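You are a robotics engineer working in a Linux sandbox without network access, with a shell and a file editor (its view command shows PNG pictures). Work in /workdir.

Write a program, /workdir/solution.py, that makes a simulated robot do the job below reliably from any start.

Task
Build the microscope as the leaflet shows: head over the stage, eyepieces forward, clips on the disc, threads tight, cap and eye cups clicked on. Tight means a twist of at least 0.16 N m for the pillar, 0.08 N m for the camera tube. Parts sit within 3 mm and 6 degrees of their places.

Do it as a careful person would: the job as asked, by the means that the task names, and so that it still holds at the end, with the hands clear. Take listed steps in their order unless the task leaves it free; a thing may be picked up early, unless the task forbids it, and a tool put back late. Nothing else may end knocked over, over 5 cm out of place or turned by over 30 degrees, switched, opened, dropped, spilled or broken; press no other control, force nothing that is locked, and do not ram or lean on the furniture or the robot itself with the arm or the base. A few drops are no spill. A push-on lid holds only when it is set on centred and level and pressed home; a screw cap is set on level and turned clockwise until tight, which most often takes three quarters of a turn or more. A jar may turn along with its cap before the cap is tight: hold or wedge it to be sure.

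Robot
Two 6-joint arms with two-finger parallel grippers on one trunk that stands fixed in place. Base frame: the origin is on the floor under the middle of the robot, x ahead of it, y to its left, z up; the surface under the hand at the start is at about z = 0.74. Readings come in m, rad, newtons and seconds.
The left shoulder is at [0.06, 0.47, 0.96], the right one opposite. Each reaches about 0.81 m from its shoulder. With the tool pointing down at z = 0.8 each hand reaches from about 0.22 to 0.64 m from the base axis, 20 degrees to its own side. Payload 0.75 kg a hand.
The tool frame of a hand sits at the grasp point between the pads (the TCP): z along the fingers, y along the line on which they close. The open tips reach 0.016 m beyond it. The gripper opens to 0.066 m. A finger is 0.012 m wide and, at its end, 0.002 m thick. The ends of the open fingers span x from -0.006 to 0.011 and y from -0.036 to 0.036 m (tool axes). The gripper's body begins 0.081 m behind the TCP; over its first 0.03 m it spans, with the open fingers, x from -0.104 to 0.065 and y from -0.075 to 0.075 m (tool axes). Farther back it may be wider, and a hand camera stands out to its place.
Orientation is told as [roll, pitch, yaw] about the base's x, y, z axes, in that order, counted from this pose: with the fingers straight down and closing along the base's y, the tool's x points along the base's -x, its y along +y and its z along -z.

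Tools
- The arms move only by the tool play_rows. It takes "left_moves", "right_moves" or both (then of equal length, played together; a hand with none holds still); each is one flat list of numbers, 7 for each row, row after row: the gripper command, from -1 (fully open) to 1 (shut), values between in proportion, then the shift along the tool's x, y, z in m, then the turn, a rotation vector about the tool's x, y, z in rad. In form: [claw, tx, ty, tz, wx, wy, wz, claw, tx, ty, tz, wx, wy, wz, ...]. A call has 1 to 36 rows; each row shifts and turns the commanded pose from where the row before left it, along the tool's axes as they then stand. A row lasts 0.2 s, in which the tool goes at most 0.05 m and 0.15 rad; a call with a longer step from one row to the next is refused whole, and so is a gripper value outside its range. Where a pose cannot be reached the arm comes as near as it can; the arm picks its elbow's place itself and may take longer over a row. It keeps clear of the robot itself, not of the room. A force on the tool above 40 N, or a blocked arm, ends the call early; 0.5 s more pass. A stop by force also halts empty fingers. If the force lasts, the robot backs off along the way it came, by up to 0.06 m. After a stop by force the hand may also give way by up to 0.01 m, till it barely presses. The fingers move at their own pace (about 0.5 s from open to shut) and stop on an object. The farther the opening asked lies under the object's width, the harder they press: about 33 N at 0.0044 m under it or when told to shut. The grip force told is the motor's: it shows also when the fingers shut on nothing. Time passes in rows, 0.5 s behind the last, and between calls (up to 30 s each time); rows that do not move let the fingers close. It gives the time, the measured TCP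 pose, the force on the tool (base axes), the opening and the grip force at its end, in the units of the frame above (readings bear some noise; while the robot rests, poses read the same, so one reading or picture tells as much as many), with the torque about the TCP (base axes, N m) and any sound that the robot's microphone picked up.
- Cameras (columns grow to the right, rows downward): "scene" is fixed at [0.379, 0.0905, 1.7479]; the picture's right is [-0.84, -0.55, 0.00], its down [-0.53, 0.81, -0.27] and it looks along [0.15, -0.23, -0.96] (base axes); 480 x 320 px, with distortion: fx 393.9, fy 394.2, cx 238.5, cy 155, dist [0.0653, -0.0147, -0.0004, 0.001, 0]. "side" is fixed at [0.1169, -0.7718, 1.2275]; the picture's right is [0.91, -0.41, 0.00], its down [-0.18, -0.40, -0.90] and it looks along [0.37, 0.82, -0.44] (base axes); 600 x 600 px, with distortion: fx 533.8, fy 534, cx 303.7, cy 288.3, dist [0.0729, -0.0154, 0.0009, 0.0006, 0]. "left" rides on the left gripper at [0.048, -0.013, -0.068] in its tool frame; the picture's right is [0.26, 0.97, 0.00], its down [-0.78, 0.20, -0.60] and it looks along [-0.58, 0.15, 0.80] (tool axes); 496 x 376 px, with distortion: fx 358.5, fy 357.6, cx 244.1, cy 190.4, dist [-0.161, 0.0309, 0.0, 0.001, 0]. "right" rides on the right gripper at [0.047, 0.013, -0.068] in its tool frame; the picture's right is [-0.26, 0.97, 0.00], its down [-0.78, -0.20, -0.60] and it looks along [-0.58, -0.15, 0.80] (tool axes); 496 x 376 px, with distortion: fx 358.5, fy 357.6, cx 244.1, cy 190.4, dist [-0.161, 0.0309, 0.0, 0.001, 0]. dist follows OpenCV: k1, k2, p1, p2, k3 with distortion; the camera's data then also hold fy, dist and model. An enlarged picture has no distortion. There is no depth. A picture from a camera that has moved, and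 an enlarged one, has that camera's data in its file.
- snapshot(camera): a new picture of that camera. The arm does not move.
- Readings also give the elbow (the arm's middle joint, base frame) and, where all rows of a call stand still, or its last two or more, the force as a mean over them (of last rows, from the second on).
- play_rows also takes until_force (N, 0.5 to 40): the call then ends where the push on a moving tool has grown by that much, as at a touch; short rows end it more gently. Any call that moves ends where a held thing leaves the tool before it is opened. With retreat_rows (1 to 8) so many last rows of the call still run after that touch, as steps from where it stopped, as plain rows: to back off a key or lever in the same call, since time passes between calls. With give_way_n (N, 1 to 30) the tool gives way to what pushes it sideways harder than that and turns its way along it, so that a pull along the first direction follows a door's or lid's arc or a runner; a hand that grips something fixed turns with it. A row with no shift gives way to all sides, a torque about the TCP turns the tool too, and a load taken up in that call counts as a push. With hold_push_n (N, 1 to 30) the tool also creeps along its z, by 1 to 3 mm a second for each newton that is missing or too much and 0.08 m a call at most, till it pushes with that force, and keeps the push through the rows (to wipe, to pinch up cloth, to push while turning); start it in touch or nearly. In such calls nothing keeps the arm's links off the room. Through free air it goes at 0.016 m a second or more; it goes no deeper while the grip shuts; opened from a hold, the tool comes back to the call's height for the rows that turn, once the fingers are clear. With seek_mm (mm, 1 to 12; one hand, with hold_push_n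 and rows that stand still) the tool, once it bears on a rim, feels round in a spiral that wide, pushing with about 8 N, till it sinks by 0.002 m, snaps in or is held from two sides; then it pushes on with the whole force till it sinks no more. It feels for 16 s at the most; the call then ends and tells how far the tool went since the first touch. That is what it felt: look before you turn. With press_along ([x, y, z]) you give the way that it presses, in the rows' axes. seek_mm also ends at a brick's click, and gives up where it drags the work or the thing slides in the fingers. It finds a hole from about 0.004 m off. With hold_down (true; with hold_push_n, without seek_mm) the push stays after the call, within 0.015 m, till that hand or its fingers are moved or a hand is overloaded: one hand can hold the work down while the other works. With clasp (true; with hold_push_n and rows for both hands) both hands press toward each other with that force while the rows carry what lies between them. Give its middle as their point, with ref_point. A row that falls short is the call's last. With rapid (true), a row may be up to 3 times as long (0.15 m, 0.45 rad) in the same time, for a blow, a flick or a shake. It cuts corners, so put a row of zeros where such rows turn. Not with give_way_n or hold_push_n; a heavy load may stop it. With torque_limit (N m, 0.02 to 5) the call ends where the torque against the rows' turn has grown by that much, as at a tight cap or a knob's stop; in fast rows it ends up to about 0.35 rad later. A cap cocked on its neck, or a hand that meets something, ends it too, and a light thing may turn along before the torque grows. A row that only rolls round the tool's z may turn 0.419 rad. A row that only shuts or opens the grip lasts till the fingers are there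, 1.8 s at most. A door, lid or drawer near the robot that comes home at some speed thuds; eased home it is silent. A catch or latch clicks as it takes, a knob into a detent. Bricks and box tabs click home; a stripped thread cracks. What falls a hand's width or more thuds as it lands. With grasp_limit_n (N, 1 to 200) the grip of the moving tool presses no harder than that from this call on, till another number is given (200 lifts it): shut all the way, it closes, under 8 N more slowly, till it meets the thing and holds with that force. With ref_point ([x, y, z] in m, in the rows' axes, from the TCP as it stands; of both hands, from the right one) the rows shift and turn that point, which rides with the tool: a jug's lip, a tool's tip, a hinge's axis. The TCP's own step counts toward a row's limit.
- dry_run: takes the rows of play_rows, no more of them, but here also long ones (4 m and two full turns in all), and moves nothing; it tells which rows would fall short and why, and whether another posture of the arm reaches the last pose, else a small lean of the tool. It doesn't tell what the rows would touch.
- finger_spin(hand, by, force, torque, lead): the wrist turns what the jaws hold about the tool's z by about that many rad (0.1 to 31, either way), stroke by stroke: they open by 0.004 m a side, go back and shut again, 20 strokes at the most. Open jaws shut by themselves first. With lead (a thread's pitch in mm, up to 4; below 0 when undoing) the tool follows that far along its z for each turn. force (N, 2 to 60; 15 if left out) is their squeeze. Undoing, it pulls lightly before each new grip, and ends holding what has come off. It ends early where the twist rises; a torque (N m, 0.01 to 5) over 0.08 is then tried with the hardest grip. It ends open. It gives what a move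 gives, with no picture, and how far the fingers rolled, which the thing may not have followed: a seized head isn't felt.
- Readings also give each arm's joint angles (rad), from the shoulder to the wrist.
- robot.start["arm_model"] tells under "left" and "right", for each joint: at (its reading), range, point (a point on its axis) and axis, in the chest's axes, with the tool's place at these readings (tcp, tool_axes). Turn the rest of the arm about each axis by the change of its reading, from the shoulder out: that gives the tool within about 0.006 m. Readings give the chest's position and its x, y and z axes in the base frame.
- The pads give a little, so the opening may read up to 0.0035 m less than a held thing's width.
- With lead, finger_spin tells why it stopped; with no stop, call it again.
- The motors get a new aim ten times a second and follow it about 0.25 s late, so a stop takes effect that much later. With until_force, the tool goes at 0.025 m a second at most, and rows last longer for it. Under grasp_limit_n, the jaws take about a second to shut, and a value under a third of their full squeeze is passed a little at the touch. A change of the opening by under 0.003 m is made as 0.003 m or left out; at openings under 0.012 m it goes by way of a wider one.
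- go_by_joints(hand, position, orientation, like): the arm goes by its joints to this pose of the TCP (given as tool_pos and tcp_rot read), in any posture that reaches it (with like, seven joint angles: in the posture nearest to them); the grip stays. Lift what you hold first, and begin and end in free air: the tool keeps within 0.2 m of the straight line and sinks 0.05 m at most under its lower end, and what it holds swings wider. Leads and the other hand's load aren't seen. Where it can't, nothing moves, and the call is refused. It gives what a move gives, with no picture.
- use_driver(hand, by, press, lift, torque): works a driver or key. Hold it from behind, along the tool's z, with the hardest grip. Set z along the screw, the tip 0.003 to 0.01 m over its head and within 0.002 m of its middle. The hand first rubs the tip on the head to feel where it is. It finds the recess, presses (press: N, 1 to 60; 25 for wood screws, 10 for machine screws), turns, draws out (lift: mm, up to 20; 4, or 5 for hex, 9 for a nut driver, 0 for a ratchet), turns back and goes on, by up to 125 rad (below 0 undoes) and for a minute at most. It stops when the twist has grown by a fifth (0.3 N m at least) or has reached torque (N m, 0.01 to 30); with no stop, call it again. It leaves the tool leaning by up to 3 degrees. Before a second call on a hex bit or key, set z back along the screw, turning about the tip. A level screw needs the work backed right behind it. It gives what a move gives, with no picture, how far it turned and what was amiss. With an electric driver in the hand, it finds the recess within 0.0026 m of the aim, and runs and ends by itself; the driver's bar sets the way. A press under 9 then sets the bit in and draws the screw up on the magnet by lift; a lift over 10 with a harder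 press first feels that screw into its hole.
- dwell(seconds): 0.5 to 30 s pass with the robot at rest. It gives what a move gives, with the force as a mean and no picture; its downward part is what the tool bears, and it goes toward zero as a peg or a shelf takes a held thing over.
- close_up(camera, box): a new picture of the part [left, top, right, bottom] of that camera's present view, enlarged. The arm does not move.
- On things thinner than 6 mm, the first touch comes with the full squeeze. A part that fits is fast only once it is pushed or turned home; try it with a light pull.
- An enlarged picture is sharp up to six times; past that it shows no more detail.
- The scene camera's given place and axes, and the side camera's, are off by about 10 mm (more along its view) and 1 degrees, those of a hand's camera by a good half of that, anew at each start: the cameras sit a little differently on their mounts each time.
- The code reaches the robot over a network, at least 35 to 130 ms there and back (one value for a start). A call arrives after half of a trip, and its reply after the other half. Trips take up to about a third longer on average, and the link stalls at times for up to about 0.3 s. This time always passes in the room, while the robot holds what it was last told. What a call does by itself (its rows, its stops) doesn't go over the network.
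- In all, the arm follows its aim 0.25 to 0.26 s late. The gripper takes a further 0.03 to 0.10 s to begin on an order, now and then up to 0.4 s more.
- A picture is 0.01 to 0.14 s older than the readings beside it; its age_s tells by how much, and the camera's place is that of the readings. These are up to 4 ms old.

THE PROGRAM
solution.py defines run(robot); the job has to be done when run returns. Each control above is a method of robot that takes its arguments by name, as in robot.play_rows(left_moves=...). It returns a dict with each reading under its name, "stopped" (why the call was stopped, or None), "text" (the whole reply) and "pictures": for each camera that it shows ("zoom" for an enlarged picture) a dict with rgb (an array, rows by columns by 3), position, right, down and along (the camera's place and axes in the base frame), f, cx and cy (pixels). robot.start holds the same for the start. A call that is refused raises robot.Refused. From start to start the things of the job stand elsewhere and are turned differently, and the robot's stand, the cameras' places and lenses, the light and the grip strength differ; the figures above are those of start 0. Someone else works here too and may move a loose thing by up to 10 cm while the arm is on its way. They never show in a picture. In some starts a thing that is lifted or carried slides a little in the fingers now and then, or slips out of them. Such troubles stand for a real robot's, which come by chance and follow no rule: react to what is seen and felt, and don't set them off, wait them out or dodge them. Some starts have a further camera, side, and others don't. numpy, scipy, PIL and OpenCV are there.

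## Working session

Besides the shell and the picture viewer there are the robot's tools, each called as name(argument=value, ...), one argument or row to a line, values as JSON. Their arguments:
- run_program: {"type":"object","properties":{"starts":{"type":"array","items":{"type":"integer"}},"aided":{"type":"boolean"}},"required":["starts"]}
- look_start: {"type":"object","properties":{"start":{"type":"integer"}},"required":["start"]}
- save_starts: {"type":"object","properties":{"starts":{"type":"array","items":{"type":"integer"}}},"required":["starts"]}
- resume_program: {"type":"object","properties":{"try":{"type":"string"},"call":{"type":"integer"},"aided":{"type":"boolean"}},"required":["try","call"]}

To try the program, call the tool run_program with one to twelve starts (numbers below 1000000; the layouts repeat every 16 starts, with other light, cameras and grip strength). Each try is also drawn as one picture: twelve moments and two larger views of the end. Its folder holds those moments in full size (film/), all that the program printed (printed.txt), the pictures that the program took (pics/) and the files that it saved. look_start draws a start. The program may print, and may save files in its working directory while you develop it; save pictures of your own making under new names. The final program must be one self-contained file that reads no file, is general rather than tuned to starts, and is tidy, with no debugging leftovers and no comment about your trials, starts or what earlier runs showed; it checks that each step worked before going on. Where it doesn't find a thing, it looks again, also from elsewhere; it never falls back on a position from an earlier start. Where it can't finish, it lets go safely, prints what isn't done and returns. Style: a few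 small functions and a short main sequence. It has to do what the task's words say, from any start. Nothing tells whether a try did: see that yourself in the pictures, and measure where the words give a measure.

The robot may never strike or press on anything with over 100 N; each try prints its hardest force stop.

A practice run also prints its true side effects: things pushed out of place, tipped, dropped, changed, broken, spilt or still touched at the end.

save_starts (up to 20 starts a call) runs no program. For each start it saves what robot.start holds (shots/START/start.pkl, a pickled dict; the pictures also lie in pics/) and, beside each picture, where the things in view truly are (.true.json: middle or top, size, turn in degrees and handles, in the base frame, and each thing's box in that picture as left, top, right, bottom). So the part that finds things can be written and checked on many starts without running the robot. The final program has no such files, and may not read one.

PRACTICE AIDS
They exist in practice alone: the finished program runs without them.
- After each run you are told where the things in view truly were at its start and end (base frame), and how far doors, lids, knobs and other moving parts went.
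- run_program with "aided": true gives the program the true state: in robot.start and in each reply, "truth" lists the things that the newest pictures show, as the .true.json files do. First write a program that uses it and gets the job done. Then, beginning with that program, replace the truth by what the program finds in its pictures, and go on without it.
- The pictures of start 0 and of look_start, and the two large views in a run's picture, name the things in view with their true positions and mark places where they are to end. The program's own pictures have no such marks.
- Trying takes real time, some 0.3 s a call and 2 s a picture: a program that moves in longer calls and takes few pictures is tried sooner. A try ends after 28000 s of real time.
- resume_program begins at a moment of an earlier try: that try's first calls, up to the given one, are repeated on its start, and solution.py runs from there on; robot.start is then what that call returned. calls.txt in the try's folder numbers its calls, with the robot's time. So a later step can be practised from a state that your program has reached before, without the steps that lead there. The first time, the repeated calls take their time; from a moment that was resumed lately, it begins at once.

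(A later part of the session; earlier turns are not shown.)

```bash
cd /workdir; wc -l src/*.py; cat src/h_handle.py
```

```text
   108 src/a_kin.py
   136 src/b_shapes.py
   157 src/c_vision.py
   258 src/d_arm.py
   210 src/e_room.py
    74 src/f_calib.py
   218 src/g_survey.py
   412 src/h_handle.py
   277 src/i_build.py
   128 src/j_main.py
  1978 total


# ---------------------------------------------------------------- picking up and setting down

ANY_WAY = list(np.radians(np.arange(0, 360, 15)))
PADS = 0.012 * UP
CUP_SQUASH, STANDS = 0.05, 0.9
UPRIGHT, ON_SIDE, TOPPLING, UPSIDE_DOWN = [(0, 0)], [(90, 0), (-90, 0)], [(28, -106), (-28, -106)], [(0, 180)]


class Grip:
    """How a part is taken: the points between the pads (best first), the width there, the squeeze and the ways the hand may head."""

    def __init__(self, points, width, force, headings=(0,), tilts=range(0, 70, 10), rolls=(0, np.pi), play=18, place=np.eye(4)):
        self.points, self.width, self.force = np.array(points) / 1000, width / 1000, force
        self.headings, self.tilts, self.rolls, self.place = headings, np.radians(tilts), rolls, in_metres(place)
        self.opening = min(OPEN, self.width + play / 1000)

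    def poses(self):
        """Tool poses in the part's frame, each with a cost for its point, the hand's tilt and its camera's slant."""
        for (rank, point), heading, tilt in itertools.product(enumerate(self.points), self.headings, self.tilts):
            lean = min(tilt, np.pi - tilt)
            for roll, slant in list(zip(self.rolls, (lean + 0.63, abs(lean - 0.63))))[:1 + (lean > 0)]:
                yield 0.3 * rank + 0.5 * (1 - np.cos(lean)) + (slant / 1.2) ** 4, self.place @ tool(point, heading, tilt, roll) @ frame(-PADS)


class Way:
    """A hand, its grip and grasp (the tool's pose in the part's frame), and the side to which its wrist has to stay wound, if any."""

    def __init__(self, arm, grip, grasp, cost=0.0, wound=0):
        self.arm, self.grip, self.grasp, self.cost, self.wound = arm, grip, grasp, cost, wound


GRIPS = {
    "disc": Grip([(0, 0, 8.5)], 56, 15),
    "clip": Grip([(0, 0, 17)], 13, 30, ANY_WAY),
    "pillar": Grip([(0, 0, 72), (0, 0, 98), (0, 0, 120), (0, 0, 150)], 25, 35, tilts=range(40, 95, 10)),
    "collar": Grip([(0, 0, 8)], 38, 15, tilts=range(30, 70, 10)),
    "arm": Grip([(-1, 0, 42)], 40, 40, [0], range(20, 70, 5)),
    "cap": Grip([(0, 0, 8)], 26, 25),
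    "head": Grip([(12, 0, 70), (17, 0, 72)], 57.8, 40, [0], range(0, 30, 5)),
    "tube": Grip([(0, 0, 32)], 30, 20),
    "camera": Grip([(0, 0, 36)], 40, 25),
    "eyepiece": Grip([(0, 0, 28)], 30, 25),
    "cup": Grip([(0, 0, 13)], 33.2, 0),
}
DRAGS = [Grip([(0, 0, -8)], 30, 40, ANY_WAY, range(0, 50, 10), play=14, place=ocular(side)) for side in (1, -1)]
TWISTS = {
    "pillar": Grip([(0, 0, 70)], 28, 200, tilts=range(30, 91, 5)),
    "tube": Grip([(0, 0, 20), (0, 0, 32)], 30, 200, tilts=range(30, 91, 10)),
    "head": Grip([(0, 0, 9), (0, 0, 13)], 49.6, 200, tilts=range(70, 91, 5)),
}


WAISTS = {"cap": [(8, 26)], "collar": [(7, 38)], "cup": [(4, 29.4), (13, 33.2)], "tube": [(10, 30), (22, 30), (34, 30)],
          "camera": [(9, 23), (34, 40)], "eyepiece": [(9, 23), (27, 30)], "pillar": [(48, 28), (72, 28), (96, 22)]}


def rescue_grips(thing):
    """The grips on a part that has fallen over: round it from any side, or on its two ends, with the fingers opened just enough."""
    force, length = GRIPS[thing.kind].force, 1000 * thing.mesh.v[:, 2].max()
    if thing.kind == "arm":
        return [Grip([(-1, 0, 26)], 40, force, [0, np.pi], range(0, 181, 15), play=12),
                *(Grip([(0, 0, 29)], 31.4, force, ANY_WAY, range(0, 76, 15), play=12, place=at(-36.1, 0, 26, (a, 0, 0))) for a in (90, -90))]
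    if thing.kind == "head":
        return [Grip([(10, 0, 66)], 57.8, force, [0, np.pi], range(0, 181, 15)), Grip([(0, 0, 36)], 49.6, force, ANY_WAY, range(45, 136, 15), play=12)]
    if thing.kind == "clip":
        across_blade = np.radians([0, 15, -15, 30, -30, 180, 165, -165, 150, -150])
        return [Grip([(0, 0, 17)], 13, force, ANY_WAY, range(0, 91, 15), play=8),
                Grip([(0, 0, 15)], 13, force, across_blade, range(105, 181, 15), play=8)]
    grips = [Grip([(0, 0, z)], width, force, tilts=range(0, 181, 15), play=8 + 3 * (not force)) for z, width in WAISTS.get(thing.kind, ())]
    if grips and length < 55:
        grips.append(Grip([(0, 0, length / 2)], length - 3 * (not force), force, tilts=[90], rolls=(np.pi / 2, -np.pi / 2), play=8 + 3 * (not force)))
    return grips or [GRIPS[thing.kind]]


def spins(T, free):
    return [T @ yawed((0, 0, 0), a) for a in ANY_WAY] if free else [T]


class Station:
    """A place where a part is taken or left: its possible poses, its rise out of them, and a pose it swings on to."""

    def __init__(self, room, thing, poses, rise, spared, on_table=False, taking=False, swing=None):
        self.room, self.thing, self.poses, self.rise, self.spared = room, thing, poses, rise, spared
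        self.on_table, self.taking, self.swing = on_table, taking, swing
        self.known = {}

    def rate(self, way):
        """The cost of the easiest pose for this hand and grasp, and that pose."""
        if way not in self.known:
            arm, grip, ranked, best = way.arm, way.grip, [], (np.inf, None)
            fallen = self.taking and self.poses[0][2, 2] < STANDS
            askew = 0.6 if fallen else 0.44 if self.thing.kind in ("head", "arm") else 0.14
            for T in self.poses:
                heights = (T @ way.grasp)[2]
                if self.on_table and (abs(heights[1]) > askew or (PALM @ heights[:3]).min() + heights[3] < TABLE + 0.012):
                    continue
                postures = [arm.joints(T @ way.grasp)]
                if strain(postures[0]) < 8 and way.wound * (postures[0][3] + postures[0][5]) > -1.2:
                    near = [shifted(T, self.rise) @ way.grasp] + [T @ way.grasp @ frame(-back * UP) for back in (0.02, 0.04, 0.06)]
                    if self.swing is not None:
                        near += [moved(T, twist(np.eye(4), inv(T) @ self.swing) * share) @ way.grasp for share in (0.33, 0.67, 1)]
                    postures += [arm.joints(U) for U in near]
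                    if max(map(strain, postures)) < 8 and max(abs(q - postures[0]).max() for q in postures) < 1.2:
                        toil = max(0, arm.overload(postures[0], self.thing))
                        if toil < 1.15 or not self.taking or self.thing.kind == "head":
                            ranked.append((max(map(strain, postures)) + toil * (1 + self.taking), T, postures))
            gap = grip.opening if self.taking else grip.width + 0.008
            for cost, T, postures in sorted(ranked, key=lambda option: option[0]):
                if cost < best[0]:
                    itself = [Thing(self.thing.kind, T)] * self.taking
                    space = min(self.room.clearance(arm, q, gap, self.room.but(self.thing) + itself, self.spared + itself) for q in postures)
                    cost += 0.006 / space if space > 0.003 else 5 - 1000 * space if fallen and space > -0.004 else np.inf
                    best = min(best, (cost, T), key=lambda option: option[0])
            self.known[way] = best
        return self.known[way]


def stand(room, thing, T, taking):
    """The station for a part that rests at T: on the table, in its holder or on something else."""
    points = put(thing.mesh.coarse, T)
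    bearing = lambda other: T is thing.T and other.mesh.tree.query(put(points, inv(other.T)))[0].min() < 0.003
    spared = [other for other in room.but(thing) if (other.kind in HOLDERS or bearing(other)) and (T[2, 2] > STANDS or not taking)]
    return Station(room, thing, spins(T, thing.kind in ROUND), 0.03 * UP, spared, True, taking)


def best_way(ways, start, end, bound=12):
    """The cheapest way from one station to another, with its cost."""
    best = bound, None
    for way in ways:
        if way.cost < best[0] and way.cost + end.rate(way)[0] < best[0]:
            best = min(best, (way.cost + end.rate(way)[0] + 0.4 * start.rate(way)[0], way), key=lambda option: option[0])
    return best


def spots(room, thing, leans=UPRIGHT):
    """Free places on the table for a part that is to lean in one of these ways."""
    rng, others, margin = np.random.default_rng(int(room.arms[0].reply["clock"])), room.but(thing), 0.02 if leans is UPRIGHT else 0.03
    heading, swing = turn_of(room.one("base").T[:3, :3])[2], 1.3 if leans is UPRIGHT else np.pi
    for _ in range(1500):
        T = yawed((rng.uniform(0.26, 0.68), rng.uniform(room.right_edge, room.left_edge), TABLE), heading + rng.uniform(-swing, swing))
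        T = T if leans is UPRIGHT else T @ resting(thing.mesh, rng.choice(leans))
        points = put(thing.mesh.coarse, T)
        if points[:, 1].min() > room.right_edge - 0.02 and room.space(points + 0.02 * UP, np.zeros(len(points)), []) > 0.015 \
                and min(t.mesh.tree.query(put(points, inv(t.T)), distance_upper_bound=margin)[0].min() for t in others) > margin:
            yield T


def ways_to_take(room, thing, *grips):
    """The cheapest come first; after a failure, others get their chance."""
    rng = np.random.default_rng(thing.tries)
    return sorted((Way(arm, grip, grasp, cost + rng.uniform(0, 0.4 * (thing.tries - 1)), wound) for grip in grips for cost, grasp in grip.poses()
                   for arm in room.arms for wound in ((1, -1) if heavy(thing) else (0,))), key=lambda way: way.cost)


def plan_rescue(room, thing):
    """The way and the spot for a part that has fallen over: upright, else on its side so that it can be stood up, else just in the clear."""
    ways, start = ways_to_take(room, thing, *rescue_grips(thing)), stand(room, thing, thing.T, True)
    first = [way for way in ways if start.rate(way)[0] < 12]
    lying = [(0, -73), (0, 90)] if thing.kind == "head" else ON_SIDE
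    for leans in (UPRIGHT, TOPPLING if thing.kind == "clip" and thing.T[2, 2] < -0.5 else lying, UPSIDE_DOWN)[:3 - heavy(thing)]:
        options = []
        for T in itertools.islice(spots(room, thing, leans), (40 if leans is UPRIGHT else 120) * bool(first)):
            spot = stand(room, thing, T, False)
            cost, way = best_way(first, start, spot)
            if way is not None and leans is lying:
                upright = Station(room, thing, spins(frame((*put(thing.mesh.middle, T)[:2], TABLE)), True), spot.rise, spot.spared, True)
                cost += best_way(ways, upright, stand(room, thing, T, True))[0]
            options += [(cost, way, spot)] * (way is not None)
            if sum(option[0] < 12 for option in options) > 5:
                break
        if options:
            _, way, spot = min(options, key=lambda option: option[0])
            thing.T = start.rate(way)[1]
            return way, spot
    raise Trouble(f"no hand can take the {thing.kind} as it lies")


def plan(room, thing, goal):
    """The way to take a part and the station to bring it to: the goal, or a spot where it can be taken anew."""
    if thing.T[2, 2] < STANDS:
        return plan_rescue(room, thing)
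    ways, start = ways_to_take(room, thing, GRIPS[thing.kind]), stand(room, thing, thing.T, True)
    cost, way = best_way(ways, start, goal)
    best = cost, way, goal
    if cost > 4.5:
        first, last = (sorted(ways, key=lambda way: way.cost + station.rate(way)[0])[:30] for station in (start, goal))
        easy = [way for way in ways if way.arm is last[0].arm][:12]
        for T in itertools.islice(spots(room, thing), 60):
            there, spot = stand(room, thing, T, True), stand(room, thing, T, False)
            onward = best_way(last, there, goal, best[0] - 1.5)[0]
            if onward > 8 and goal.rate(last[0])[0] < 8 and thing.kind == "arm":
                onward = min(onward, 8 + 0.3 * min(there.rate(way)[0] for way in easy))
            if onward < best[0] - 1.5:
                cost, way = best_way(first, start, spot, min(9, (best[0] - onward - 0.7) / 0.3))
                if way is not None:
                    best = onward + max(1.5, 0.7 + 0.3 * cost), way, spot
    if best[1] is None:
        return plan_rescue(room, thing)
    thing.T = start.rate(best[1])[1]
    return best[1:]


def unspun(kind, spread):
    """A round thing's turn about its axis does not show."""
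    return [*spread[:5], 1e-4 if kind in ROUND else spread[5]]


def spun(kind, T):
    """Other poses of a clip, which turns easily about its pin."""
    return [T @ yawed((0, 0, 0), a) for a in np.radians(range(-45, 46, 6)) if kind == "clip"]


def locate(room, arm, thing, view, spread=STANDING, span=0.012, guesses=()):
    """Corrects a thing's pose from a picture; gives the share of its outline that was found."""
    starts = [inv(view.T) @ T for T in (thing.T, *guesses)]
    T, quality = search(view, thing.mesh, starts, unspun(thing.kind, spread), room.scene(view, arm, thing), span)
    if quality > 0.3:
        thing.move_to(view.T @ T)
    return quality


def check_hold(room, arm, view, spread=(0.001, 0.001, 0.001, 0.01, 0.01, 0.02)):
    """Corrects the held part's pose in the hand from a picture, also where it has slid or swivelled; tells whether it was seen."""
    kind, mesh, camera, down = arm.held.kind, arm.held.mesh, inv(arm.mount), -UP @ arm.pose()[:3, :3] * [1, 0, 1]
    if kind == "cup" and arm.claw < 1:
        mesh = Mesh(*mesh.placed(frame(R=np.eye(3) - CUP_SQUASH * np.outer(arm.hold[1, :3], arm.hold[1, :3]))))
    others, prior = [(fingers(arm.gap), camera)], camera @ arm.hold
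    T, quality = search(view, mesh, [prior, *spun(kind, prior)], unspun(kind, spread), others, 0.002)
    if quality < 0.8:
        above = ((PADS - put(mesh.v, arm.hold)) @ down).max()
        starts = [camera @ frame(PADS + sunk * down, rot([0, a, 0])) @ frame(-PADS) @ arm.hold
                  for sunk in np.arange(0, np.clip(above + 0.004, 0.006, 0.045), 0.005) for a in np.radians(range(-42, 43, 6))]
        starts = sorted(starts, key=lambda start: -slide(view, mesh, start, 9, others)[1])[:6]
        slid = search(view, mesh, starts, unspun(kind, [0.003] * 3 + [0.05, 0.05, 0.1]), others, 0.004)
        if slid[1] > max(quality + 0.1, 0.4):
            T, quality = slid
    if quality > 0.3:
        arm.hold = arm.mount @ T
    return quality > 0.3


def haul(room, arm, least=0.0):
    """Slides a part that is too heavy to be raised so far out along the table, toward the shoulder."""
    start, ways = arm.pose(), []
    inward = (arm.shoulder - start[:3, 3]) * [1, 1, 0]
    load = put(arm.held.mesh.coarse, arm.hold)
    load = load[put(load, start)[:, 2] > TABLE + 0.02]
    for a in np.radians(range(-50, 51, 10)):
        space = 0.02
        for length in np.arange(0.01, 0.2, 0.01):
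            T = shifted(start, length * rot(a * UP) @ inward / np.linalg.norm(inward) + 0.002 * UP)
            q = arm.joints(T)
            if q is None:
                break
            space = min(space, room.clearance(arm, q, load=load) + 0.1 * length)
            if arm.overload(q, arm.held) < 0 and length > least:
                ways.append((space - 0.03 * length, T))
                break
    if ways:
        arm.line(max(ways, key=lambda way: way[0])[1], pace=0.005)


def gone(thing):
    """Notes that a thing was not seen at its place."""
    thing.lost = not thing.fitted
    return Trouble(f"the {thing.kind} is not where it was")


def reach_for(room, arm, thing, grasp, grip, marks, spread):
    """Puts the open fingers round a thing, guided by the first of the marks that is seen: the thing itself or what it rides on."""
    back, play = lambda distance: thing.T @ grasp @ frame(-distance * UP), (grip.opening - grip.width) / 2
    arm.open()
    room.travel(arm, arm.posture(back(0.06)))
    view, ahead, entry = arm.look(), back(0)[:3, 2], 0.024 * (play < 0.0045)
    mark = next((mark for mark in marks if locate(room, arm, mark, view, spread) > 0.35), None)
    if mark is None:
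        raise gone(thing)
    for _ in range(3):
        arm.run_up(back(entry), ahead, 0.028 - entry / 2, 0.2)
        if locate(room, arm, mark, arm.look(), np.minimum(spread, [0.002, 0.002, 0.001, 0.004, 0.004, 0.04]), 0.002) < 0.25 and not thing.fitted:
            raise gone(thing)
        arm.open(grip.opening)
        miss = arm.feed(back(entry), pace=0.002)
        if abs(miss @ back(0)[:3, 1]) < play / 2 and np.linalg.norm(miss) < 0.005:
            break
    if entry:
        arm.slant(back(0), ahead, 0)
        miss = arm.feed(back(0), pace=0.002)
    if miss @ ahead > 0.006:
        raise Trouble(f"the fingers did not get round the {thing.kind}")


def close_on(arm, thing, grip):
    if grip.force:
        arm.shut(grip.force)
    else:
        arm.open(grip.width + 0.005)
        arm.open(grip.width)
    if not -0.006 < arm.gap - grip.width < 0.004:
        raise Trouble(f"the fingers did not get hold of the {thing.kind}")


def take(room, way, thing, spread=None):
    """Closes the fingers on a part, which they centre between them."""
    arm, grip, grasp = way.arm, way.grip, way.grasp
    reach_for(room, arm, thing, grasp, grip, [thing], spread or (STANDING if thing.upright else LOOSE))
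    before = arm.pose()
    close_on(arm, thing, grip)
    arm.held, arm.hold, thing.match = thing, inv(before) @ thing.T, 0.0
    arm.hold[1, 3] -= put(PADS, arm.hold @ grasp)[1]
    thing.join(None)


def drag_near(room, head):
    """Where the head stands too far out for a grip that can carry it, drags it nearer by one of its slanted tubes."""
    start = stand(room, head, head.T, True)
    firm, weak = (best_way(ways_to_take(room, head, *grips), start, start, 15)[1] for grips in ([GRIPS["head"]], DRAGS))
    if weak is not None and (firm is None or start.rate(firm)[0] > 7):
        room.park(room.other(weak.arm))
        take(room, weak, head)
        haul(room, weak.arm, 0.07)
        let_go(weak.arm)
        head.T = yawed((*head.T[:2, 3], TABLE), turn_of(head.T[:3, :3])[2])
        room.park(weak.arm)
        find_all(room, head)


def pick(room, way, thing):
    """Takes a part and lifts it till it is seen to hang clear; one from the table is put back if it has slid far or does not show."""
    arm, from_table = way.arm, thing.parent is None
    take(room, way, thing)
    if thing.kind == "head" and arm.overload(arm.q, thing) > 0.15:
        haul(room, arm)
    pinched, lowest = put(PADS, inv(arm.hold)), lambda T: put(thing.mesh.v, T)[:, 2].min()
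    height = lambda: lowest(arm.pose() @ arm.hold) - lowest(thing.T)
    for _ in range(3):
        arm.lift(max(0.03 - height(), 0.012))
        seen = check_hold(room, arm, arm.look(), [0.002] * 3 + [0.02, 0.02, 0.05])
        if from_table and np.linalg.norm(put(pinched, arm.hold) - PADS) > 0.008:
            break
        if seen and height() > 0.018:
            return
    if from_table:
        arm.line(shifted(arm.pose(), min(0, 0.003 - height()) * UP), pace=0.005)
        arm.drive(-UP, 0.007, 2)
        let_go(arm)
        thing.lost = True
    raise Trouble(f"the {thing.kind} does not hang right in the hand")


def in_sight(room, arm, q, thing):
    """The points of a thing's outline that the hand's camera would see at these joint readings."""
    view = copy.copy(arm.last_view)
    view.T = arm.pose(q) @ arm.mount
    return put(outline(view, thing.mesh, inv(view.T) @ thing.T, room.scene(view, arm, thing), 2000)[0], thing.T)


def go_and_look(room, arm, *things):
    """A picture from where the empty hand sees these things well, and from another side than the last one."""
    points = np.concatenate([put(thing.mesh.v, thing.T) for thing in things])
    middle, distance = (points.min(0) + points.max(0)) / 2, 0.13 + 0.4 * np.linalg.norm(np.ptp(points, axis=0))
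    found = list(itertools.islice(sights(room, arm, middle, distance, distance + 0.05, 0.03), 20))
    if not found:
        raise Trouble(f"the {things[0].kind} cannot be looked at")
    novelty = lambda q: min(0.8, np.linalg.norm((arm.pose(q) @ arm.mount - arm.last_view.T)[:3, 2])) + 0.4
    room.park(room.other(arm))
    room.travel(arm, max(found, key=lambda q: np.prod([len(in_sight(room, arm, q, thing)) for thing in things]) * novelty(q) / (6 + strain(q))))
    return arm.look()


def best_sight(room, arm, pose, target, mouth):
    """A posture near the tool pose from which the hand's load leaves most of the target's mouth in sight, if there is one."""
    found, load = [], put(arm.held.mesh.coarse, arm.hold)
    for step in itertools.product((0, -0.04, 0.04), (0, -0.045, 0.045), (-0.02, -0.05)):
        q = arm.joints(shifted(pose @ frame(step), max(0, 0.005 - (pose[:3, :3] @ step)[2]) * UP))
        if strain(q) < 4 and room.clearance(arm, q, load=load) > 0.008:
            seen = in_sight(room, arm, q, target)
            found.append((np.exp(-np.linalg.norm(seen - mouth, axis=1) / 0.04).sum() * (1 - 4 * np.linalg.norm(step)), q))
    worth, q = max(found, key=lambda sight: sight[0], default=(0, None))
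    return q if worth > 5 else None


def come_down(room, arm, goal, direction, distance):
    """Travels to the upper end of the course to a tool pose and goes down it to this distance."""
    room.travel(arm, arm.posture(shifted(goal, -(distance + 0.01) * arm.slant(goal, direction))), 0.015)
    arm.run_up(goal, direction, distance)


def let_go(arm):
    """Opens the fingers and draws them back as far as they can."""
    if arm.held is not None:
        arm.held.move_to(arm.pose() @ arm.hold)
    arm.held = None
    arm.open(min(OPEN, arm.gap + 0.017))
    for back in (0.055, 0.04, 0.025):
        with contextlib.suppress(Trouble):
            return arm.line(arm.pose() @ frame(-back * UP), pace=0.008)


def set_down(room, arm, T):
    """Leaves the held part on the table."""
    thing = arm.held
    come_down(room, arm, T @ inv(arm.hold), -UP, 0.018)
    check_hold(room, arm, arm.look())
    arm.run_up(T @ inv(arm.hold), -UP, 0.01)
    arm.feed(T @ inv(arm.hold), arm.hold[:3, 3], 0.002, 0.002)
    arm.drive(-UP, 0.008, 2)
    let_go(arm)
    thing.T = frame([*thing.T[:2, 3], T[2, 3]], T[:3, :3])
    thing.lost = thing.kind == "clip" or not thing.upright
```

```bash
cd /workdir; cat src/i_build.py; cat src/j_main.py; cat dev/m17.py
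```

```text
# ---------------------------------------------------------------- the steps of the leaflet

THREAD_ANGLE, STROKE_SLACK = 5.8 * np.pi, 0.12


class Step:
    """A part's seat on its target (mm), how deep it goes in, by how much it may seem to stay short, and the push that it may take."""

    def __init__(self, name, kind, target, seat, depth, short, force, swings=False, clicks=False, thread=0):
        self.name, self.kind, self.target, self.seat = name, kind, target, in_metres(seat)
        self.depth, self.short, self.thread = depth / 1000, short / 1000, thread / 1000
        self.force, self.swings, self.clicks = force, swings, clicks
        self.spread = [0.003, 0.003, 0.002] + ([0.004, 0.004, 0.01] if target.kind in ("base", "pillar") else [0.02, 0.02, 0.03])
        self.thing, self.way, self.entry, self.done, self.twists, self.turned = None, None, None, False, [], 0.0

    def place(self):
        return self.target.T @ self.seat


def leaflet(room):
    """The steps in their order; the focus arm is left swung toward the hand that has to bring the heavy head."""
    base, pillar, arm, head, tube = map(room.one, ("base", "pillar", "arm", "head", "tube"))
    yield Step("stage disc", "disc", base, at(-28, 0, 22), 1, 4.5, 0)
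    for name, side in (("left", 1), ("right", -1)):
        yield Step(name + " stage clip", "clip", base, at(-28, 56 * side, 23, (0, 0, -90 * side)), 8, 3, 5)
    yield Step("pillar", "pillar", base, at(72, 0, 27), 12, 2.5, 5, thread=5)
    yield Step("stop collar", "collar", pillar, at(z=85), 86, 5, 6)
    toward_hand = -20 * np.sign(room.nearest_first(base)[0].shoulder[1])
    yield Step("focus arm", "arm", pillar, at(z=99, turn=(0, 0, toward_hand)), 72, 4, 11, swings=True)
    yield Step("pillar cap", "cap", pillar, at(z=171), 7, 4.3, 5, clicks=True)
    yield Step("head", "head", arm, at(-100, 0, -28), 46, 4, 10, swings=True)
    yield Step("camera tube", "tube", head, at(15.3, 0, 91.1), 8.5, 1, 4, thread=3)
    yield Step("camera", "camera", tube, at(z=26), 18, 3, 8)
    for name, side in (("left", 1), ("right", -1)):
        yield Step(name + " eyepiece", "eyepiece", head, ocular(side) @ at(z=-19), 19, 3, 8)
    for name, eyepiece in zip(("left", "right"), [thing for thing in head.riders if thing.kind == "eyepiece"]):
        yield Step(name + " eye cup", "cup", eyepiece, at(z=35), 8, 4.3, 5, clicks=True)


def find_target(room, arm, step, view):
    if locate(room, arm, step.target, view, step.spread, 0.008) < 0.3:
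        raise Trouble(f"the {step.target.kind} is not where it was")


def fetch(room, step):
    """Takes a part for this step, by way of a spot on the table where need be; gives the arm and the seat as it is to be entered."""
    thing, seat = step.thing, step.place()
    poses = [seat @ yawed((0, 0, 0), a) for a in np.radians(range(-48, 49, 8))] if step.swings else spins(seat, thing.kind in ROUND)
    goal = Station(room, thing, poses, (step.depth + 0.028) * seat[:3, 2], [step.target], swing=seat if step.kind == "arm" else None)
    for _ in range(6):
        if thing.lost:
            find_all(room, thing)
        if thing.kind == "head" and thing.upright:
            drag_near(room, thing)
        way, station = plan(room, thing, goal)
        room.park(room.other(way.arm))
        if station is goal and (heavy(thing) or thing.tries > 1):
            find_target(room, way.arm, step, go_and_look(room, way.arm, step.target))
        pick(room, way, thing)
        if station is goal:
            spin = inv(seat) @ goal.rate(way)[1]
            way.arm.hold = way.arm.hold @ (np.eye(4) if step.swings else inv(spin))
            return way.arm, step.seat @ (spin if step.swings else np.eye(4))
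        set_down(room, way.arm, station.rate(way)[1])
    raise Trouble(f"no hand can bring the {thing.kind} to its place")


def steeper(direction):
    """A slanted push is made more upright, lest it turn the head."""
    return (direction - UP) / np.linalg.norm(direction - UP)


def enter(room, arm, step):
    """Brings the held part in line with its seat, by sight, and lowers it till it is held up."""
    target, seat, top = step.target, step.entry, step.depth
    goal = lambda rise: target.T @ seat @ frame(rise * UP) @ inv(arm.hold)
    sight = None if step.kind == "head" else best_sight(room, arm, goal(top + 0.01), target, put(top * UP, target.T @ seat))
    if sight is None and not heavy(step.thing) and step.thing.tries < 2:
        raise Trouble(f"the {target.kind} cannot be seen past the {step.kind}")
    if sight is not None:
        room.travel(arm, sight, 0.02)
        view = arm.look()
        check_hold(room, arm, view)
        find_target(room, arm, step, view)
    axis = (target.T @ seat)[:3, 2]
    height = lambda: (arm.pose() - goal(0))[:3, 3] @ axis
    come_down(room, arm, goal(top), -axis, 0.015)
    for tries in range(5):
        arm.feed(goal(top), arm.hold[:3, 3], 0.007)
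        if step.kind == "cup":
            arm.shut(40)
        view = arm.look()
        if not check_hold(room, arm, view):
            raise arm.loss() if arm.gap < 0.003 else Trouble(f"the {step.kind} does not hang right in the hand")
        locate(room, arm, target, view, np.minimum(step.spread, [0.001] * 3 + [0.003] * 2 + [0.005]), 0.002)
        miss, heard = arm.feed(goal(top), arm.hold[:3, 3]), arm.sounds
        if np.linalg.norm(np.cross(miss, axis)) < 0.0012 + 0.0002 * tries:
            left = height() - step.thread
            if step.force:
                arm.drive(-axis, left + 0.001 + step.thread - 0.002 * step.clicks, step.force, goal(0), left - step.short)
            if arm.sounds > heard or height() - step.thread < step.short:
                if step.clicks and arm.sounds == heard:
                    arm.drive(steeper(-axis), height() + 0.004, 26)
                step.done = arm.sounds > heard
                return
            arm.line(shifted(arm.pose(), (top - height()) * axis), pace=0.005)
        arm.run_up(goal(top), -axis, 0.015)
    raise Trouble(f"the {step.kind} does not go in")


def swing(arm, final):
    """Turns the held part about its seat."""
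    T = arm.pose() @ arm.hold
    turn = twist(np.eye(4), inv(T) @ final) * [1, 1, 0, 1, 1, 1]
    arm.line(*[moved(T, turn * share) @ inv(arm.hold) for share in np.linspace(0, 1, 8)[1:]])


def offset(room, arm, step):
    """Looks at the part on its target, if need be from elsewhere; gives its shift and turn from the seat."""
    thing, (_, _, left, _, _, turn) = step.thing, twist(np.eye(4), inv(step.place()) @ step.thing.T)
    for elsewhere in (False, True):
        view = go_and_look(room, arm, thing) if elsewhere else arm.look()
        locate(room, arm, step.target, view, np.minimum(step.spread, 0.002 + 0.01 * (np.arange(6) > 2)), 0.004)
        thing.T, *guesses = [step.place() @ yawed(rise * UP, turn) for rise in (np.clip(left, 0, step.depth), *np.linspace(0, step.depth, 4))]
        if locate(room, arm, thing, view, [0.0015, 0.0015, 0.003, 0.03, 0.03, 0.1], 0.004, guesses + spun(thing.kind, guesses[0])) > 0.35:
            return twist(np.eye(4), inv(step.place()) @ thing.T)
    thing.lost = not thing.fitted
    raise Trouble(f"the {step.kind} is not on its seat")


def press(room, step):
    """Pushes a part home with the shut fingertips."""
    thing, options = step.thing, []
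    top, gap = thing.mesh.v[:, 2].max() * UP, 0.026 if thing.kind == "cup" else 0.002
    tilts = np.radians((0, 5) if thing.kind == "cup" else range(0, 60, 10))
    for arm, tilt, heading, roll in itertools.product(room.arms, tilts, ANY_WAY, (0, np.pi)):
        touch = tool(top, heading, tilt, roll) @ frame([-0.005 * np.cos(roll) * (tilt > 0.1), 0, -0.016])
        postures = [arm.joints(thing.T @ frame(rise * UP) @ touch) for rise in (-0.008, 0.03)]
        if max(map(strain, postures)) < 5:
            options.append((max(map(strain, postures)) + (tilt + 0.63 * np.cos(roll)) ** 2 + tilt ** 2, arm, touch, postures))
    for _, arm, touch, postures in sorted(options, key=lambda option: option[0]):
        if min(room.clearance(arm, q, gap, room.but(thing, step.target)) for q in postures) > 0.006:
            break
    else:
        raise Trouble(f"no hand can press the {thing.kind}")
    room.park(room.other(arm))
    arm.open(gap)
    room.travel(arm, postures[1], 0.02)
    locate(room, arm, thing, arm.look(), [0.003] * 3 + [0.01, 0.01, 1e-4], 0.008)
    axis, heard = thing.T[:3, 2], arm.sounds
    arm.run_up(thing.T @ touch, -axis, 0.012)
    arm.feed(thing.T @ touch, 0.016 * UP, 0.001)
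    arm.drive(steeper(-axis), 0.025, 30)
    arm.line(shifted(arm.pose(), 0.03 * axis), pace=0.008)
    arm.open()
    arm.line(arm.pose() @ frame(-0.02 * UP))
    if arm.sounds == heard and offset(room, arm, step)[2] > 0.0015:
        raise Trouble(f"the {thing.kind} does not click")


def stroke(room, thing, arms):
    """The hand, the grasp and the clockwise run of headings with which an upright part is best turned."""
    grip, options = TWISTS[thing.kind], []
    for arm, point, tilt, roll in itertools.product(arms, grip.points, grip.tilts, (0, np.pi)):
        grasp, run = tool(point, 0, tilt, roll) @ frame(-0.008 * UP), []
        for a in np.arctan2(*(thing.T[:3, 3] - arm.shoulder)[1::-1]) + np.radians(range(120, -121, -8)):
            postures = [arm.joints(yawed(thing.T[:3, 3], a) @ grasp @ frame(-back * UP)) for back in (0, 0.06)]
            if max(map(strain, postures)) > 4 or min(room.clearance(arm, q, grip.opening, spared=[thing, thing.parent], alone=len(arms) > 1)
                                                     for q in postures) < 0.004:
                run = []
                continue
            run = (run[-8:] if run and abs(postures[0] - run[-1][1]).max() < 0.45 else []) + [(a, postures[0])]
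            options.append((len(run) + 2 * tilt - 0.5 * max(strain(q) for _, q in run), arm, grasp, [a for a, _ in run]))
    options = [option for option in options if len(option[3]) >= (2 if thing.kind == "head" else 4)]
    if not options:
        raise Trouble(f"no hand can turn the {thing.kind}")
    return max(options, key=lambda option: option[0])[1:]


def reach_round(room, arm, thing, grasp, heading):
    """Puts the open fingers round a fitted part; what the part stands on is the better guide where the camera can see it."""
    marks = [thing] if thing.kind == "head" or thing.kind == "pillar" and grasp[2, 0] < 0 else [thing.parent, thing]
    spread = [0.004, 0.004, 0.002] + ([0.004, 0.004, 0.02] if thing.kind == "pillar" else [0.02, 0.02, 0.06])
    reach_for(room, arm, thing, inv(thing.T) @ yawed(thing.T[:3, 3], heading) @ grasp, TWISTS[thing.kind], marks, spread)


def screw(room, step, arms):
    """Turns a part down the whole of its thread, stroke by stroke, till the twist has risen and the fingers slip on it."""
    thing, grip = step.thing, TWISTS[step.kind]
    arm, grasp, run = stroke(room, thing, arms)
    hand, middle = lambda a: yawed(thing.T[:3, 3], a) @ grasp, len(run) // 2
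    if len(arms) > 1:
        room.park(room.other(arm))
    reach_round(room, arm, thing, grasp, run[middle])
    twists, tight, most = step.twists, False, step.turned + 1.6 * THREAD_ANGLE
    while not tight and step.turned < most:
        arm.line(*map(hand, run[middle::-1]), pace=0.03)
        close_on(arm, thing, grip)
        arm.line(*map(hand, run[1:]), pace=0.03)
        twists.append((arm.torque + np.cross((arm.pose() - thing.T)[:3, 3], arm.force))[2])
        step.turned += run[0] - run[-1] - STROKE_SLACK
        tight = step.turned > THREAD_ANGLE and min(twists[-2:]) > np.percentile(twists, 30) + 0.09
        arm.open(grip.opening)
        arm.line(*map(hand, run[:middle - 1:-1]), pace=0.03)
        nudged = [shifted(step.target.T, 0.006 * rot(a * UP)[0]) for a in ANY_WAY[::4]]
        if locate(room, arm, step.target, arm.look(), [0.003, 0.003, 0.0006, 0.003, 0.003, 0.045], 0.004, nudged) < 0.42:
            break
    let_go(arm)
    thing.T = step.place()
    if not tight:
        raise Trouble(f"the {step.kind} did not get tight")
    return arm


def screw_on_head(room, step):
    """Screws with the nearer hand while the other one keeps the head from turning along."""
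    head = step.target
    turner, holder = room.nearest_first(head)
    room.park(turner)
    _, grasp, run = stroke(room, head, [holder])
    reach_round(room, holder, head, grasp, np.median(run))
    close_on(holder, head, TWISTS["head"])
    room.park(screw(room, step, [turner]))
    let_go(holder)
    return holder


def turn_head(room, arm, swivel, turn):
    """Swivels the head round the pillar by one angle and, as far as one stroke goes, turns it about its own axis by another."""
    head, pivot, across = room.one("head"), room.one("pillar").T[:3, 3], room.one("base").T[:3, 1]
    _, grasp, run = stroke(room, head, [arm])
    turn = np.clip(turn, run[-1] - run[0], run[0] - run[-1])
    reach_round(room, arm, head, grasp, np.median(run) - turn / 2)
    close_on(arm, head, TWISTS["head"])
    hold = inv(arm.pose()) @ shifted(head.T, arm.pose()[:3, 1] * ((arm.pose() - head.T)[:3, 3] @ arm.pose()[:3, 1]))
    path = [frame(pivot + rot(share * swivel * UP) @ (head.T[:3, 3] - pivot), rot(share * turn * UP) @ head.T[:3, :3]) @ inv(hold)
            for share in (0.25, 0.5, 0.75, 1)]
    arm.line(*path, pace=0.005)
    aim = path[-1]
    for _ in range(5):
        lag = (path[-1] - arm.pose())[:3, 3] @ across
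        if abs(lag) < 0.0004:
            break
        aim = shifted(aim, 0.8 * lag * across)
        arm.line(aim)
    head.move_to(arm.pose() @ hold)
    let_go(arm)


def find_head(room, arm):
    """Looks at the base and the head, and searches for the head wherever it may have swivelled and turned to."""
    base, pillar, head = map(room.one, ("base", "pillar", "head"))
    view, spread = go_and_look(room, arm, head, base), [0.003, 0.006, 0.002, 0.02, 0.02, 0.1]
    if locate(room, arm, base, view, [0.004, 0.004, 0.002, 0.004, 0.004, 0.02]) < 0.4:
        raise Trouble("the base is not where it was")
    if locate(room, arm, head, view, spread) < 0.52:
        swung = [frame(put(rot(swivel * UP) @ [-0.1, 0, 0.068], frame(pillar.T[:3, 3], base.T[:3, :3])), base.T[:3, :3] @ rot(turn * UP))
                 for swivel in np.radians(range(-32, 33, 8)) for turn in np.radians(range(-36, 37, 12))]
        if locate(room, arm, head, view, spread, 0.012, swung) < 0.4:
            raise Trouble("the head is not where it was")


def straighten(room, slack):
    """Turns the head and the focus arm till the head stands over the stage with its eyepieces forward."""
    base, bracket, head = map(room.one, ("base", "arm", "head"))
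    arm = room.nearest_first(head)[0]
    for tries in range(7):
        find_head(room, arm)
        _, aside, *_, turn = twist(np.eye(4), inv(base.T) @ head.T)
        swivel = np.arcsin(np.clip(aside / 0.1, -1, 1))
        bracket.T = frame(bracket.T[:3, 3], base.T[:3, :3] @ rot(-swivel * UP))
        if abs(aside) < slack * (0.0008 + 0.0002 * tries) and abs(turn) < slack * (0.018 + 0.004 * tries):
            return
        turn_head(room, arm, swivel, -turn)
    raise Trouble("the head does not stay over the stage")


# ---------------------------------------------------------------- the whole job

def put_aside(room, arm):
    """Leaves what the hand holds on the table."""
    thing, way = arm.held, Way(arm, GRIPS[arm.held.kind], inv(arm.hold))
    for leans in [UPRIGHT] if heavy(thing) else [UPRIGHT, ON_SIDE, UPSIDE_DOWN]:
        rated = [stand(room, thing, T, False).rate(way) for T in itertools.islice(spots(room, thing, leans), 40)]
        _, T = min(rated, key=lambda option: option[0], default=(0, None))
        if T is not None:
            return set_down(room, arm, T)
    raise Trouble(f"there is no room to put the {thing.kind} down")


def hands_clear(room):
    """Empties both hands and takes them out of the way."""
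    for arm in sorted(room.arms, key=lambda arm: -arm.reading[2, 3]):
        if arm.held is None and room.clearance(arm, arm.q) < 0.012:
            let_go(arm)
    for arm in sorted(room.arms, key=lambda arm: -arm.reading[2, 3]):
        if arm.held is not None:
            put_aside(room, arm)
        room.park(arm)
        if arm.claw > -1:
            arm.open()


def leave(arm, step, swung):
    """Lets go of a part on its seat, and notes how it was held."""
    if swung:
        swing(arm, step.place())
    step.way = Way(arm, GRIPS[step.kind], inv(arm.hold))
    let_go(arm)


def fit_part(room, step):
    """Fetches the part, unless it is on its seat already, and leaves it there; where it does not sit right, it is taken again."""
    thing = step.thing
    if step.way is None or np.linalg.norm((inv(step.place()) @ thing.T)[:3, 3] / [0.008, 0.008, step.depth + 0.012]) > 1:
        arm, step.entry = fetch(room, step)
        enter(room, arm, step)
        leave(arm, step, step.kind == "arm")
    for tries in range(4):
        arm = step.way.arm
        miss = offset(room, arm, step)
        seated = np.linalg.norm(miss[:2]) < 0.002 + 0.0003 * tries and miss[2] - step.thread < 0.0025 + 0.002 * step.clicks \
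            and np.linalg.norm(miss[3:5]) < 0.07
        if step.done or seated and (step.kind != "clip" or abs(miss[5]) < 0.045 + 0.01 * tries):
            return thing.join(step.target)
        take(room, step.way, thing, [0.002] * 3 + [0.03, 0.03, 0.1])
        if not seated:
            arm.line(shifted(arm.pose(), (step.depth + 0.015 - miss[2]) * step.place()[:3, 2]), pace=0.005)
            enter(room, arm, step)
        leave(arm, step, step.kind in ("arm", "clip"))
    raise Trouble(f"the {step.kind} does not sit right")


def carry_out(room, step):
    """Does one step of the leaflet: fits its part, tightens it or presses it till it clicks, and keeps the head over the stage."""
    step.thing = step.thing or next(thing for thing in room.all(step.kind) if not thing.fitted)
    if step.thing.tries and room.one("head").fitted:
        straighten(room, 2.5)
    if not step.thing.fitted:
        find_all(room, step.thing)
        step.thing.tries += 1
        fit_part(room, step)
    if step.kind == "pillar" and not step.done:
        screw(room, step, room.arms)
    elif step.kind == "tube" and not step.done:
        screw_on_head(room, step)
    elif step.clicks and not step.done:
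        press(room, step)
    step.done = True
    if room.one("head").fitted:
        straighten(room, 1 if step.name == "right eye cup" else 2.5)


def set_up(room, arm):
    """Calibrates an arm, and makes sure that the base has stood still meanwhile."""
    base = room.one("base")
    review(room)
    before, arm.errors, arm.mount = base.T, np.zeros(18), arm.given_mount
    calibrate(room, arm)
    room.park(arm)
    review(room)
    if np.linalg.norm(put(BASE_MARKS, before) - put(BASE_MARKS, base.T), axis=1).max() > 0.004:
        raise Trouble("the base has been moved")


def persist(room, name, action, subject):
    """Begins an action anew, with clear hands, whenever something goes amiss."""
    for _ in range(6):
        try:
            hands_clear(room)
            return action(room, subject)
        except (Trouble, room.robot.Refused) as trouble:
            print(f"{name}: {trouble}")
    raise Trouble(f"gave up at the {name}")


def wind_up(room):
    """Leaves the hands empty and clear; what cannot be put aside is lowered where it is."""
    for _ in range(3):
        with contextlib.suppress(Trouble, room.robot.Refused):
            return hands_clear(room)
        for arm in room.arms:
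            if arm.held is not None:
                with contextlib.suppress(Trouble, room.robot.Refused):
                    arm.drive(-UP, 0.35, 2)
                    let_go(arm)


def run(robot):
    room, done = Room(robot), []
    try:
        for arm in room.arms:
            arm.jump(room.home(arm))
        survey(room)
        for arm in room.arms:
            persist(room, f"calibration of the {arm.name} arm", set_up, arm)
        for step in leaflet(room):
            persist(room, step.name, carry_out, step)
            done.append(step.name)
        print("The microscope is built.")
    except (Trouble, robot.Refused) as trouble:
        print(f"Not finished: {trouble}. Only these steps are done: {', '.join(done) or 'none'}.")
    wind_up(room)
import builtins
def print(*a): log("PRINT",*a); builtins.print(*a)
def log(*a):
    if DEV.log is None: DEV.log=open('log.txt','w')
    builtins.print('[%d %.0fs]'%(DEV.calls,DEV.clock),*a,file=DEV.log,flush=True)
_overview=overview
def overview(room):
    v=_overview(room); cv2.imwrite('o%04d.jpg'%DEV.calls,v.rgb[:,:,::-1],[1,95]); v.id=-1; v.owner=id(v); v.fits={}
    pickle.dump(dict(T=v.T,f=v.f,c=v.centre,err=room.scene_error,truth=DEV.truth,things=[(t.kind,t.T,t.match,t.parent and room.things.index(t.parent)) for t in room.things]),open('o%04d.pkl'%DEV.calls,'wb')); return v
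_find=find
def find(view,thing,*a):
    T=thing.T.copy(); m=thing.match; r=_find(view,thing,*a)
    if T[0,3]>0: log('HUNT',thing.kind,'was %.2f'%m,r,mm(T[:3,3]),tw(twist(T,thing.T)))
    return r
_offset=offset
def offset(room,arm,step):
    m=_offset(room,arm,step); log('OFFSET',step.kind,tw(m)); return m
_close=close_on
def close_on(arm,thing,grip):
    if grip.force==200 and DEV.step is not None and DEV.step.twists: log(' stroke',len(DEV.step.twists),'%.2f'%DEV.step.twists[-1])
    return _close(arm,thing,grip)
_stroke=stroke
def stroke(room,thing,arms):
    arm,g,run=r=_stroke(room,thing,arms); log(' turn',thing.kind,arm.name,np.degrees(run[::len(run)-1]).round(),np.degrees(np.arccos(-g[2,2])).round(),'^'*int(g[2,0]>0)); return r
WANT=dict(disc=[(-28,0,22)],clip=[(-28,56,23),(-28,-56,23)],pillar=[(72,0,27)],collar=[(72,0,112)],arm=[(72,0,126)],cap=[(72,0,198)],head=[(-28,0,98)],tube=[(-12.7,0,189)],camera=[(-12.7,0,215)],
   eyepiece=[(-73,30,212),(-73,-30,212)],cup=[(-84,30,231),(-84,-30,231)])
def verdict(room,kinds):
    tr=truth(room) if DEV.truth else []; B=next((true_pose(t)[1] for t in tr if NAME[t['name']]=='base'),None); s=''
    for t in tr if B is not None else []:
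        k,T=true_pose(t)
        if k in kinds and k in WANT:
            if k in('eyepiece','cup'): T[:3,3]=t['centre']
            U=inv(B)@T; e=min((1000*U[:3,3]-w for w in WANT[k]),key=np.linalg.norm); y=np.degrees(turn_of(U[:3,:3])[2])
            s+=' %s(%.0f %.0f %.0f'%(k[:3],*e)+(' y%.0f'%(y if k!='clip' else abs(y)-90) if k not in ROUND else '')+(' t%d'%t['tilt'] if t['tilt']>2 else '')+')'
    return s.replace('-0 ','0 ').replace('-0)','0)')
_persist=persist
def persist(room,name,action,subject):
    log('==== STEP',name); DEV.step=subject if isinstance(subject,Step) else None; DEV.room=room
    _persist(room,name,action,subject)
    if DEV.step: log('TRUE',verdict(room,[subject.kind]+['head']*room.one('head').fitted),'twists',np.round(subject.twists[-4:],2))
    else: log('errors',np.degrees(subject.errors[:9]),mm(subject.errors[9:12]),tw(subject.errors[12:]),'dz',mm(room.scene_error))
    checkpoint(room,name.replace(' ','_'))
def main(robot):
    global CAMS
    DEV.step=None; st=dict(robot.dwell(seconds=0.5)); st['pictures']={}
    for c in('scene','left','right'): st['pictures'].update(robot.snapshot(camera=c)['pictures'])
    CAMS=['scene']; st['arm_model']={n:dict(point=[0,[0.06,y,0]]) for n,y in(('left',.47),('right',-.47))}; st.setdefault('chest position',[0,0,.9598]); robot.start=st
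    room=DEV.room=Room(robot)
    for a in room.arms: a.jump(room.home(a))
    tr=truth(room); room.things=[t for t in true_things(tr) if t.kind not in('foot',)]; log([t.kind for t in room.things])
    base=room.one('base'); base.T=yawed((.53,-.083,.74),0)
    for t in room.all('disc')+room.all('clip')+room.all('pillar'): t.join(base)
    room.one('collar').join(room.one('pillar')); room.one('camera').join(room.one('cradle'))
    room.things.append(Thing('foot',frame((.712,.061,.74))))
    if not room.all('rest'): room.things.append(Thing('rest',yawed((.352,-.007,.74),np.radians(7))))
    for t in room.all('eyepiece'): t.join(room.one('rest'))
    room.left_edge,room.right_edge=.18,-.259; A=room.one('arm'); A.T=yawed((.54,-.197,.74),0)@resting(A.mesh,(-90,0))
    T=base.T.copy(); view=overview(room); locate(room,None,base,view,[0.02,0.02,0.05,1e-4,1e-4,0.1],.03); room.scene_error=TABLE-base.T[2,3]; base.move_to(T)
    view=overview(room); locate(room,None,base,view,FLAT,.04); d=(base.T-T)[:3,3]; log('scene off',mm(d),mm(room.scene_error))
    for t in room.things:
        if t.parent is None and t is not base: t.move_to(shifted(t.T,d))
    for a in room.arms: calibrate(room,a); room.park(a); log('errors',np.degrees(a.errors[:9]))
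    A.lost=True; A.tries=1
    for t in room.things: t.match=0.0
    checkpoint(room,'cal')
    step=[s for s in itertools.islice(leaflet(room),6)][-1]; step.thing=A
    for k in range(2):
        try: hands_clear(room); carry_out(room,step); print('fitted'); break
        except Trouble as e: print(e)
    wind_up(room)
```

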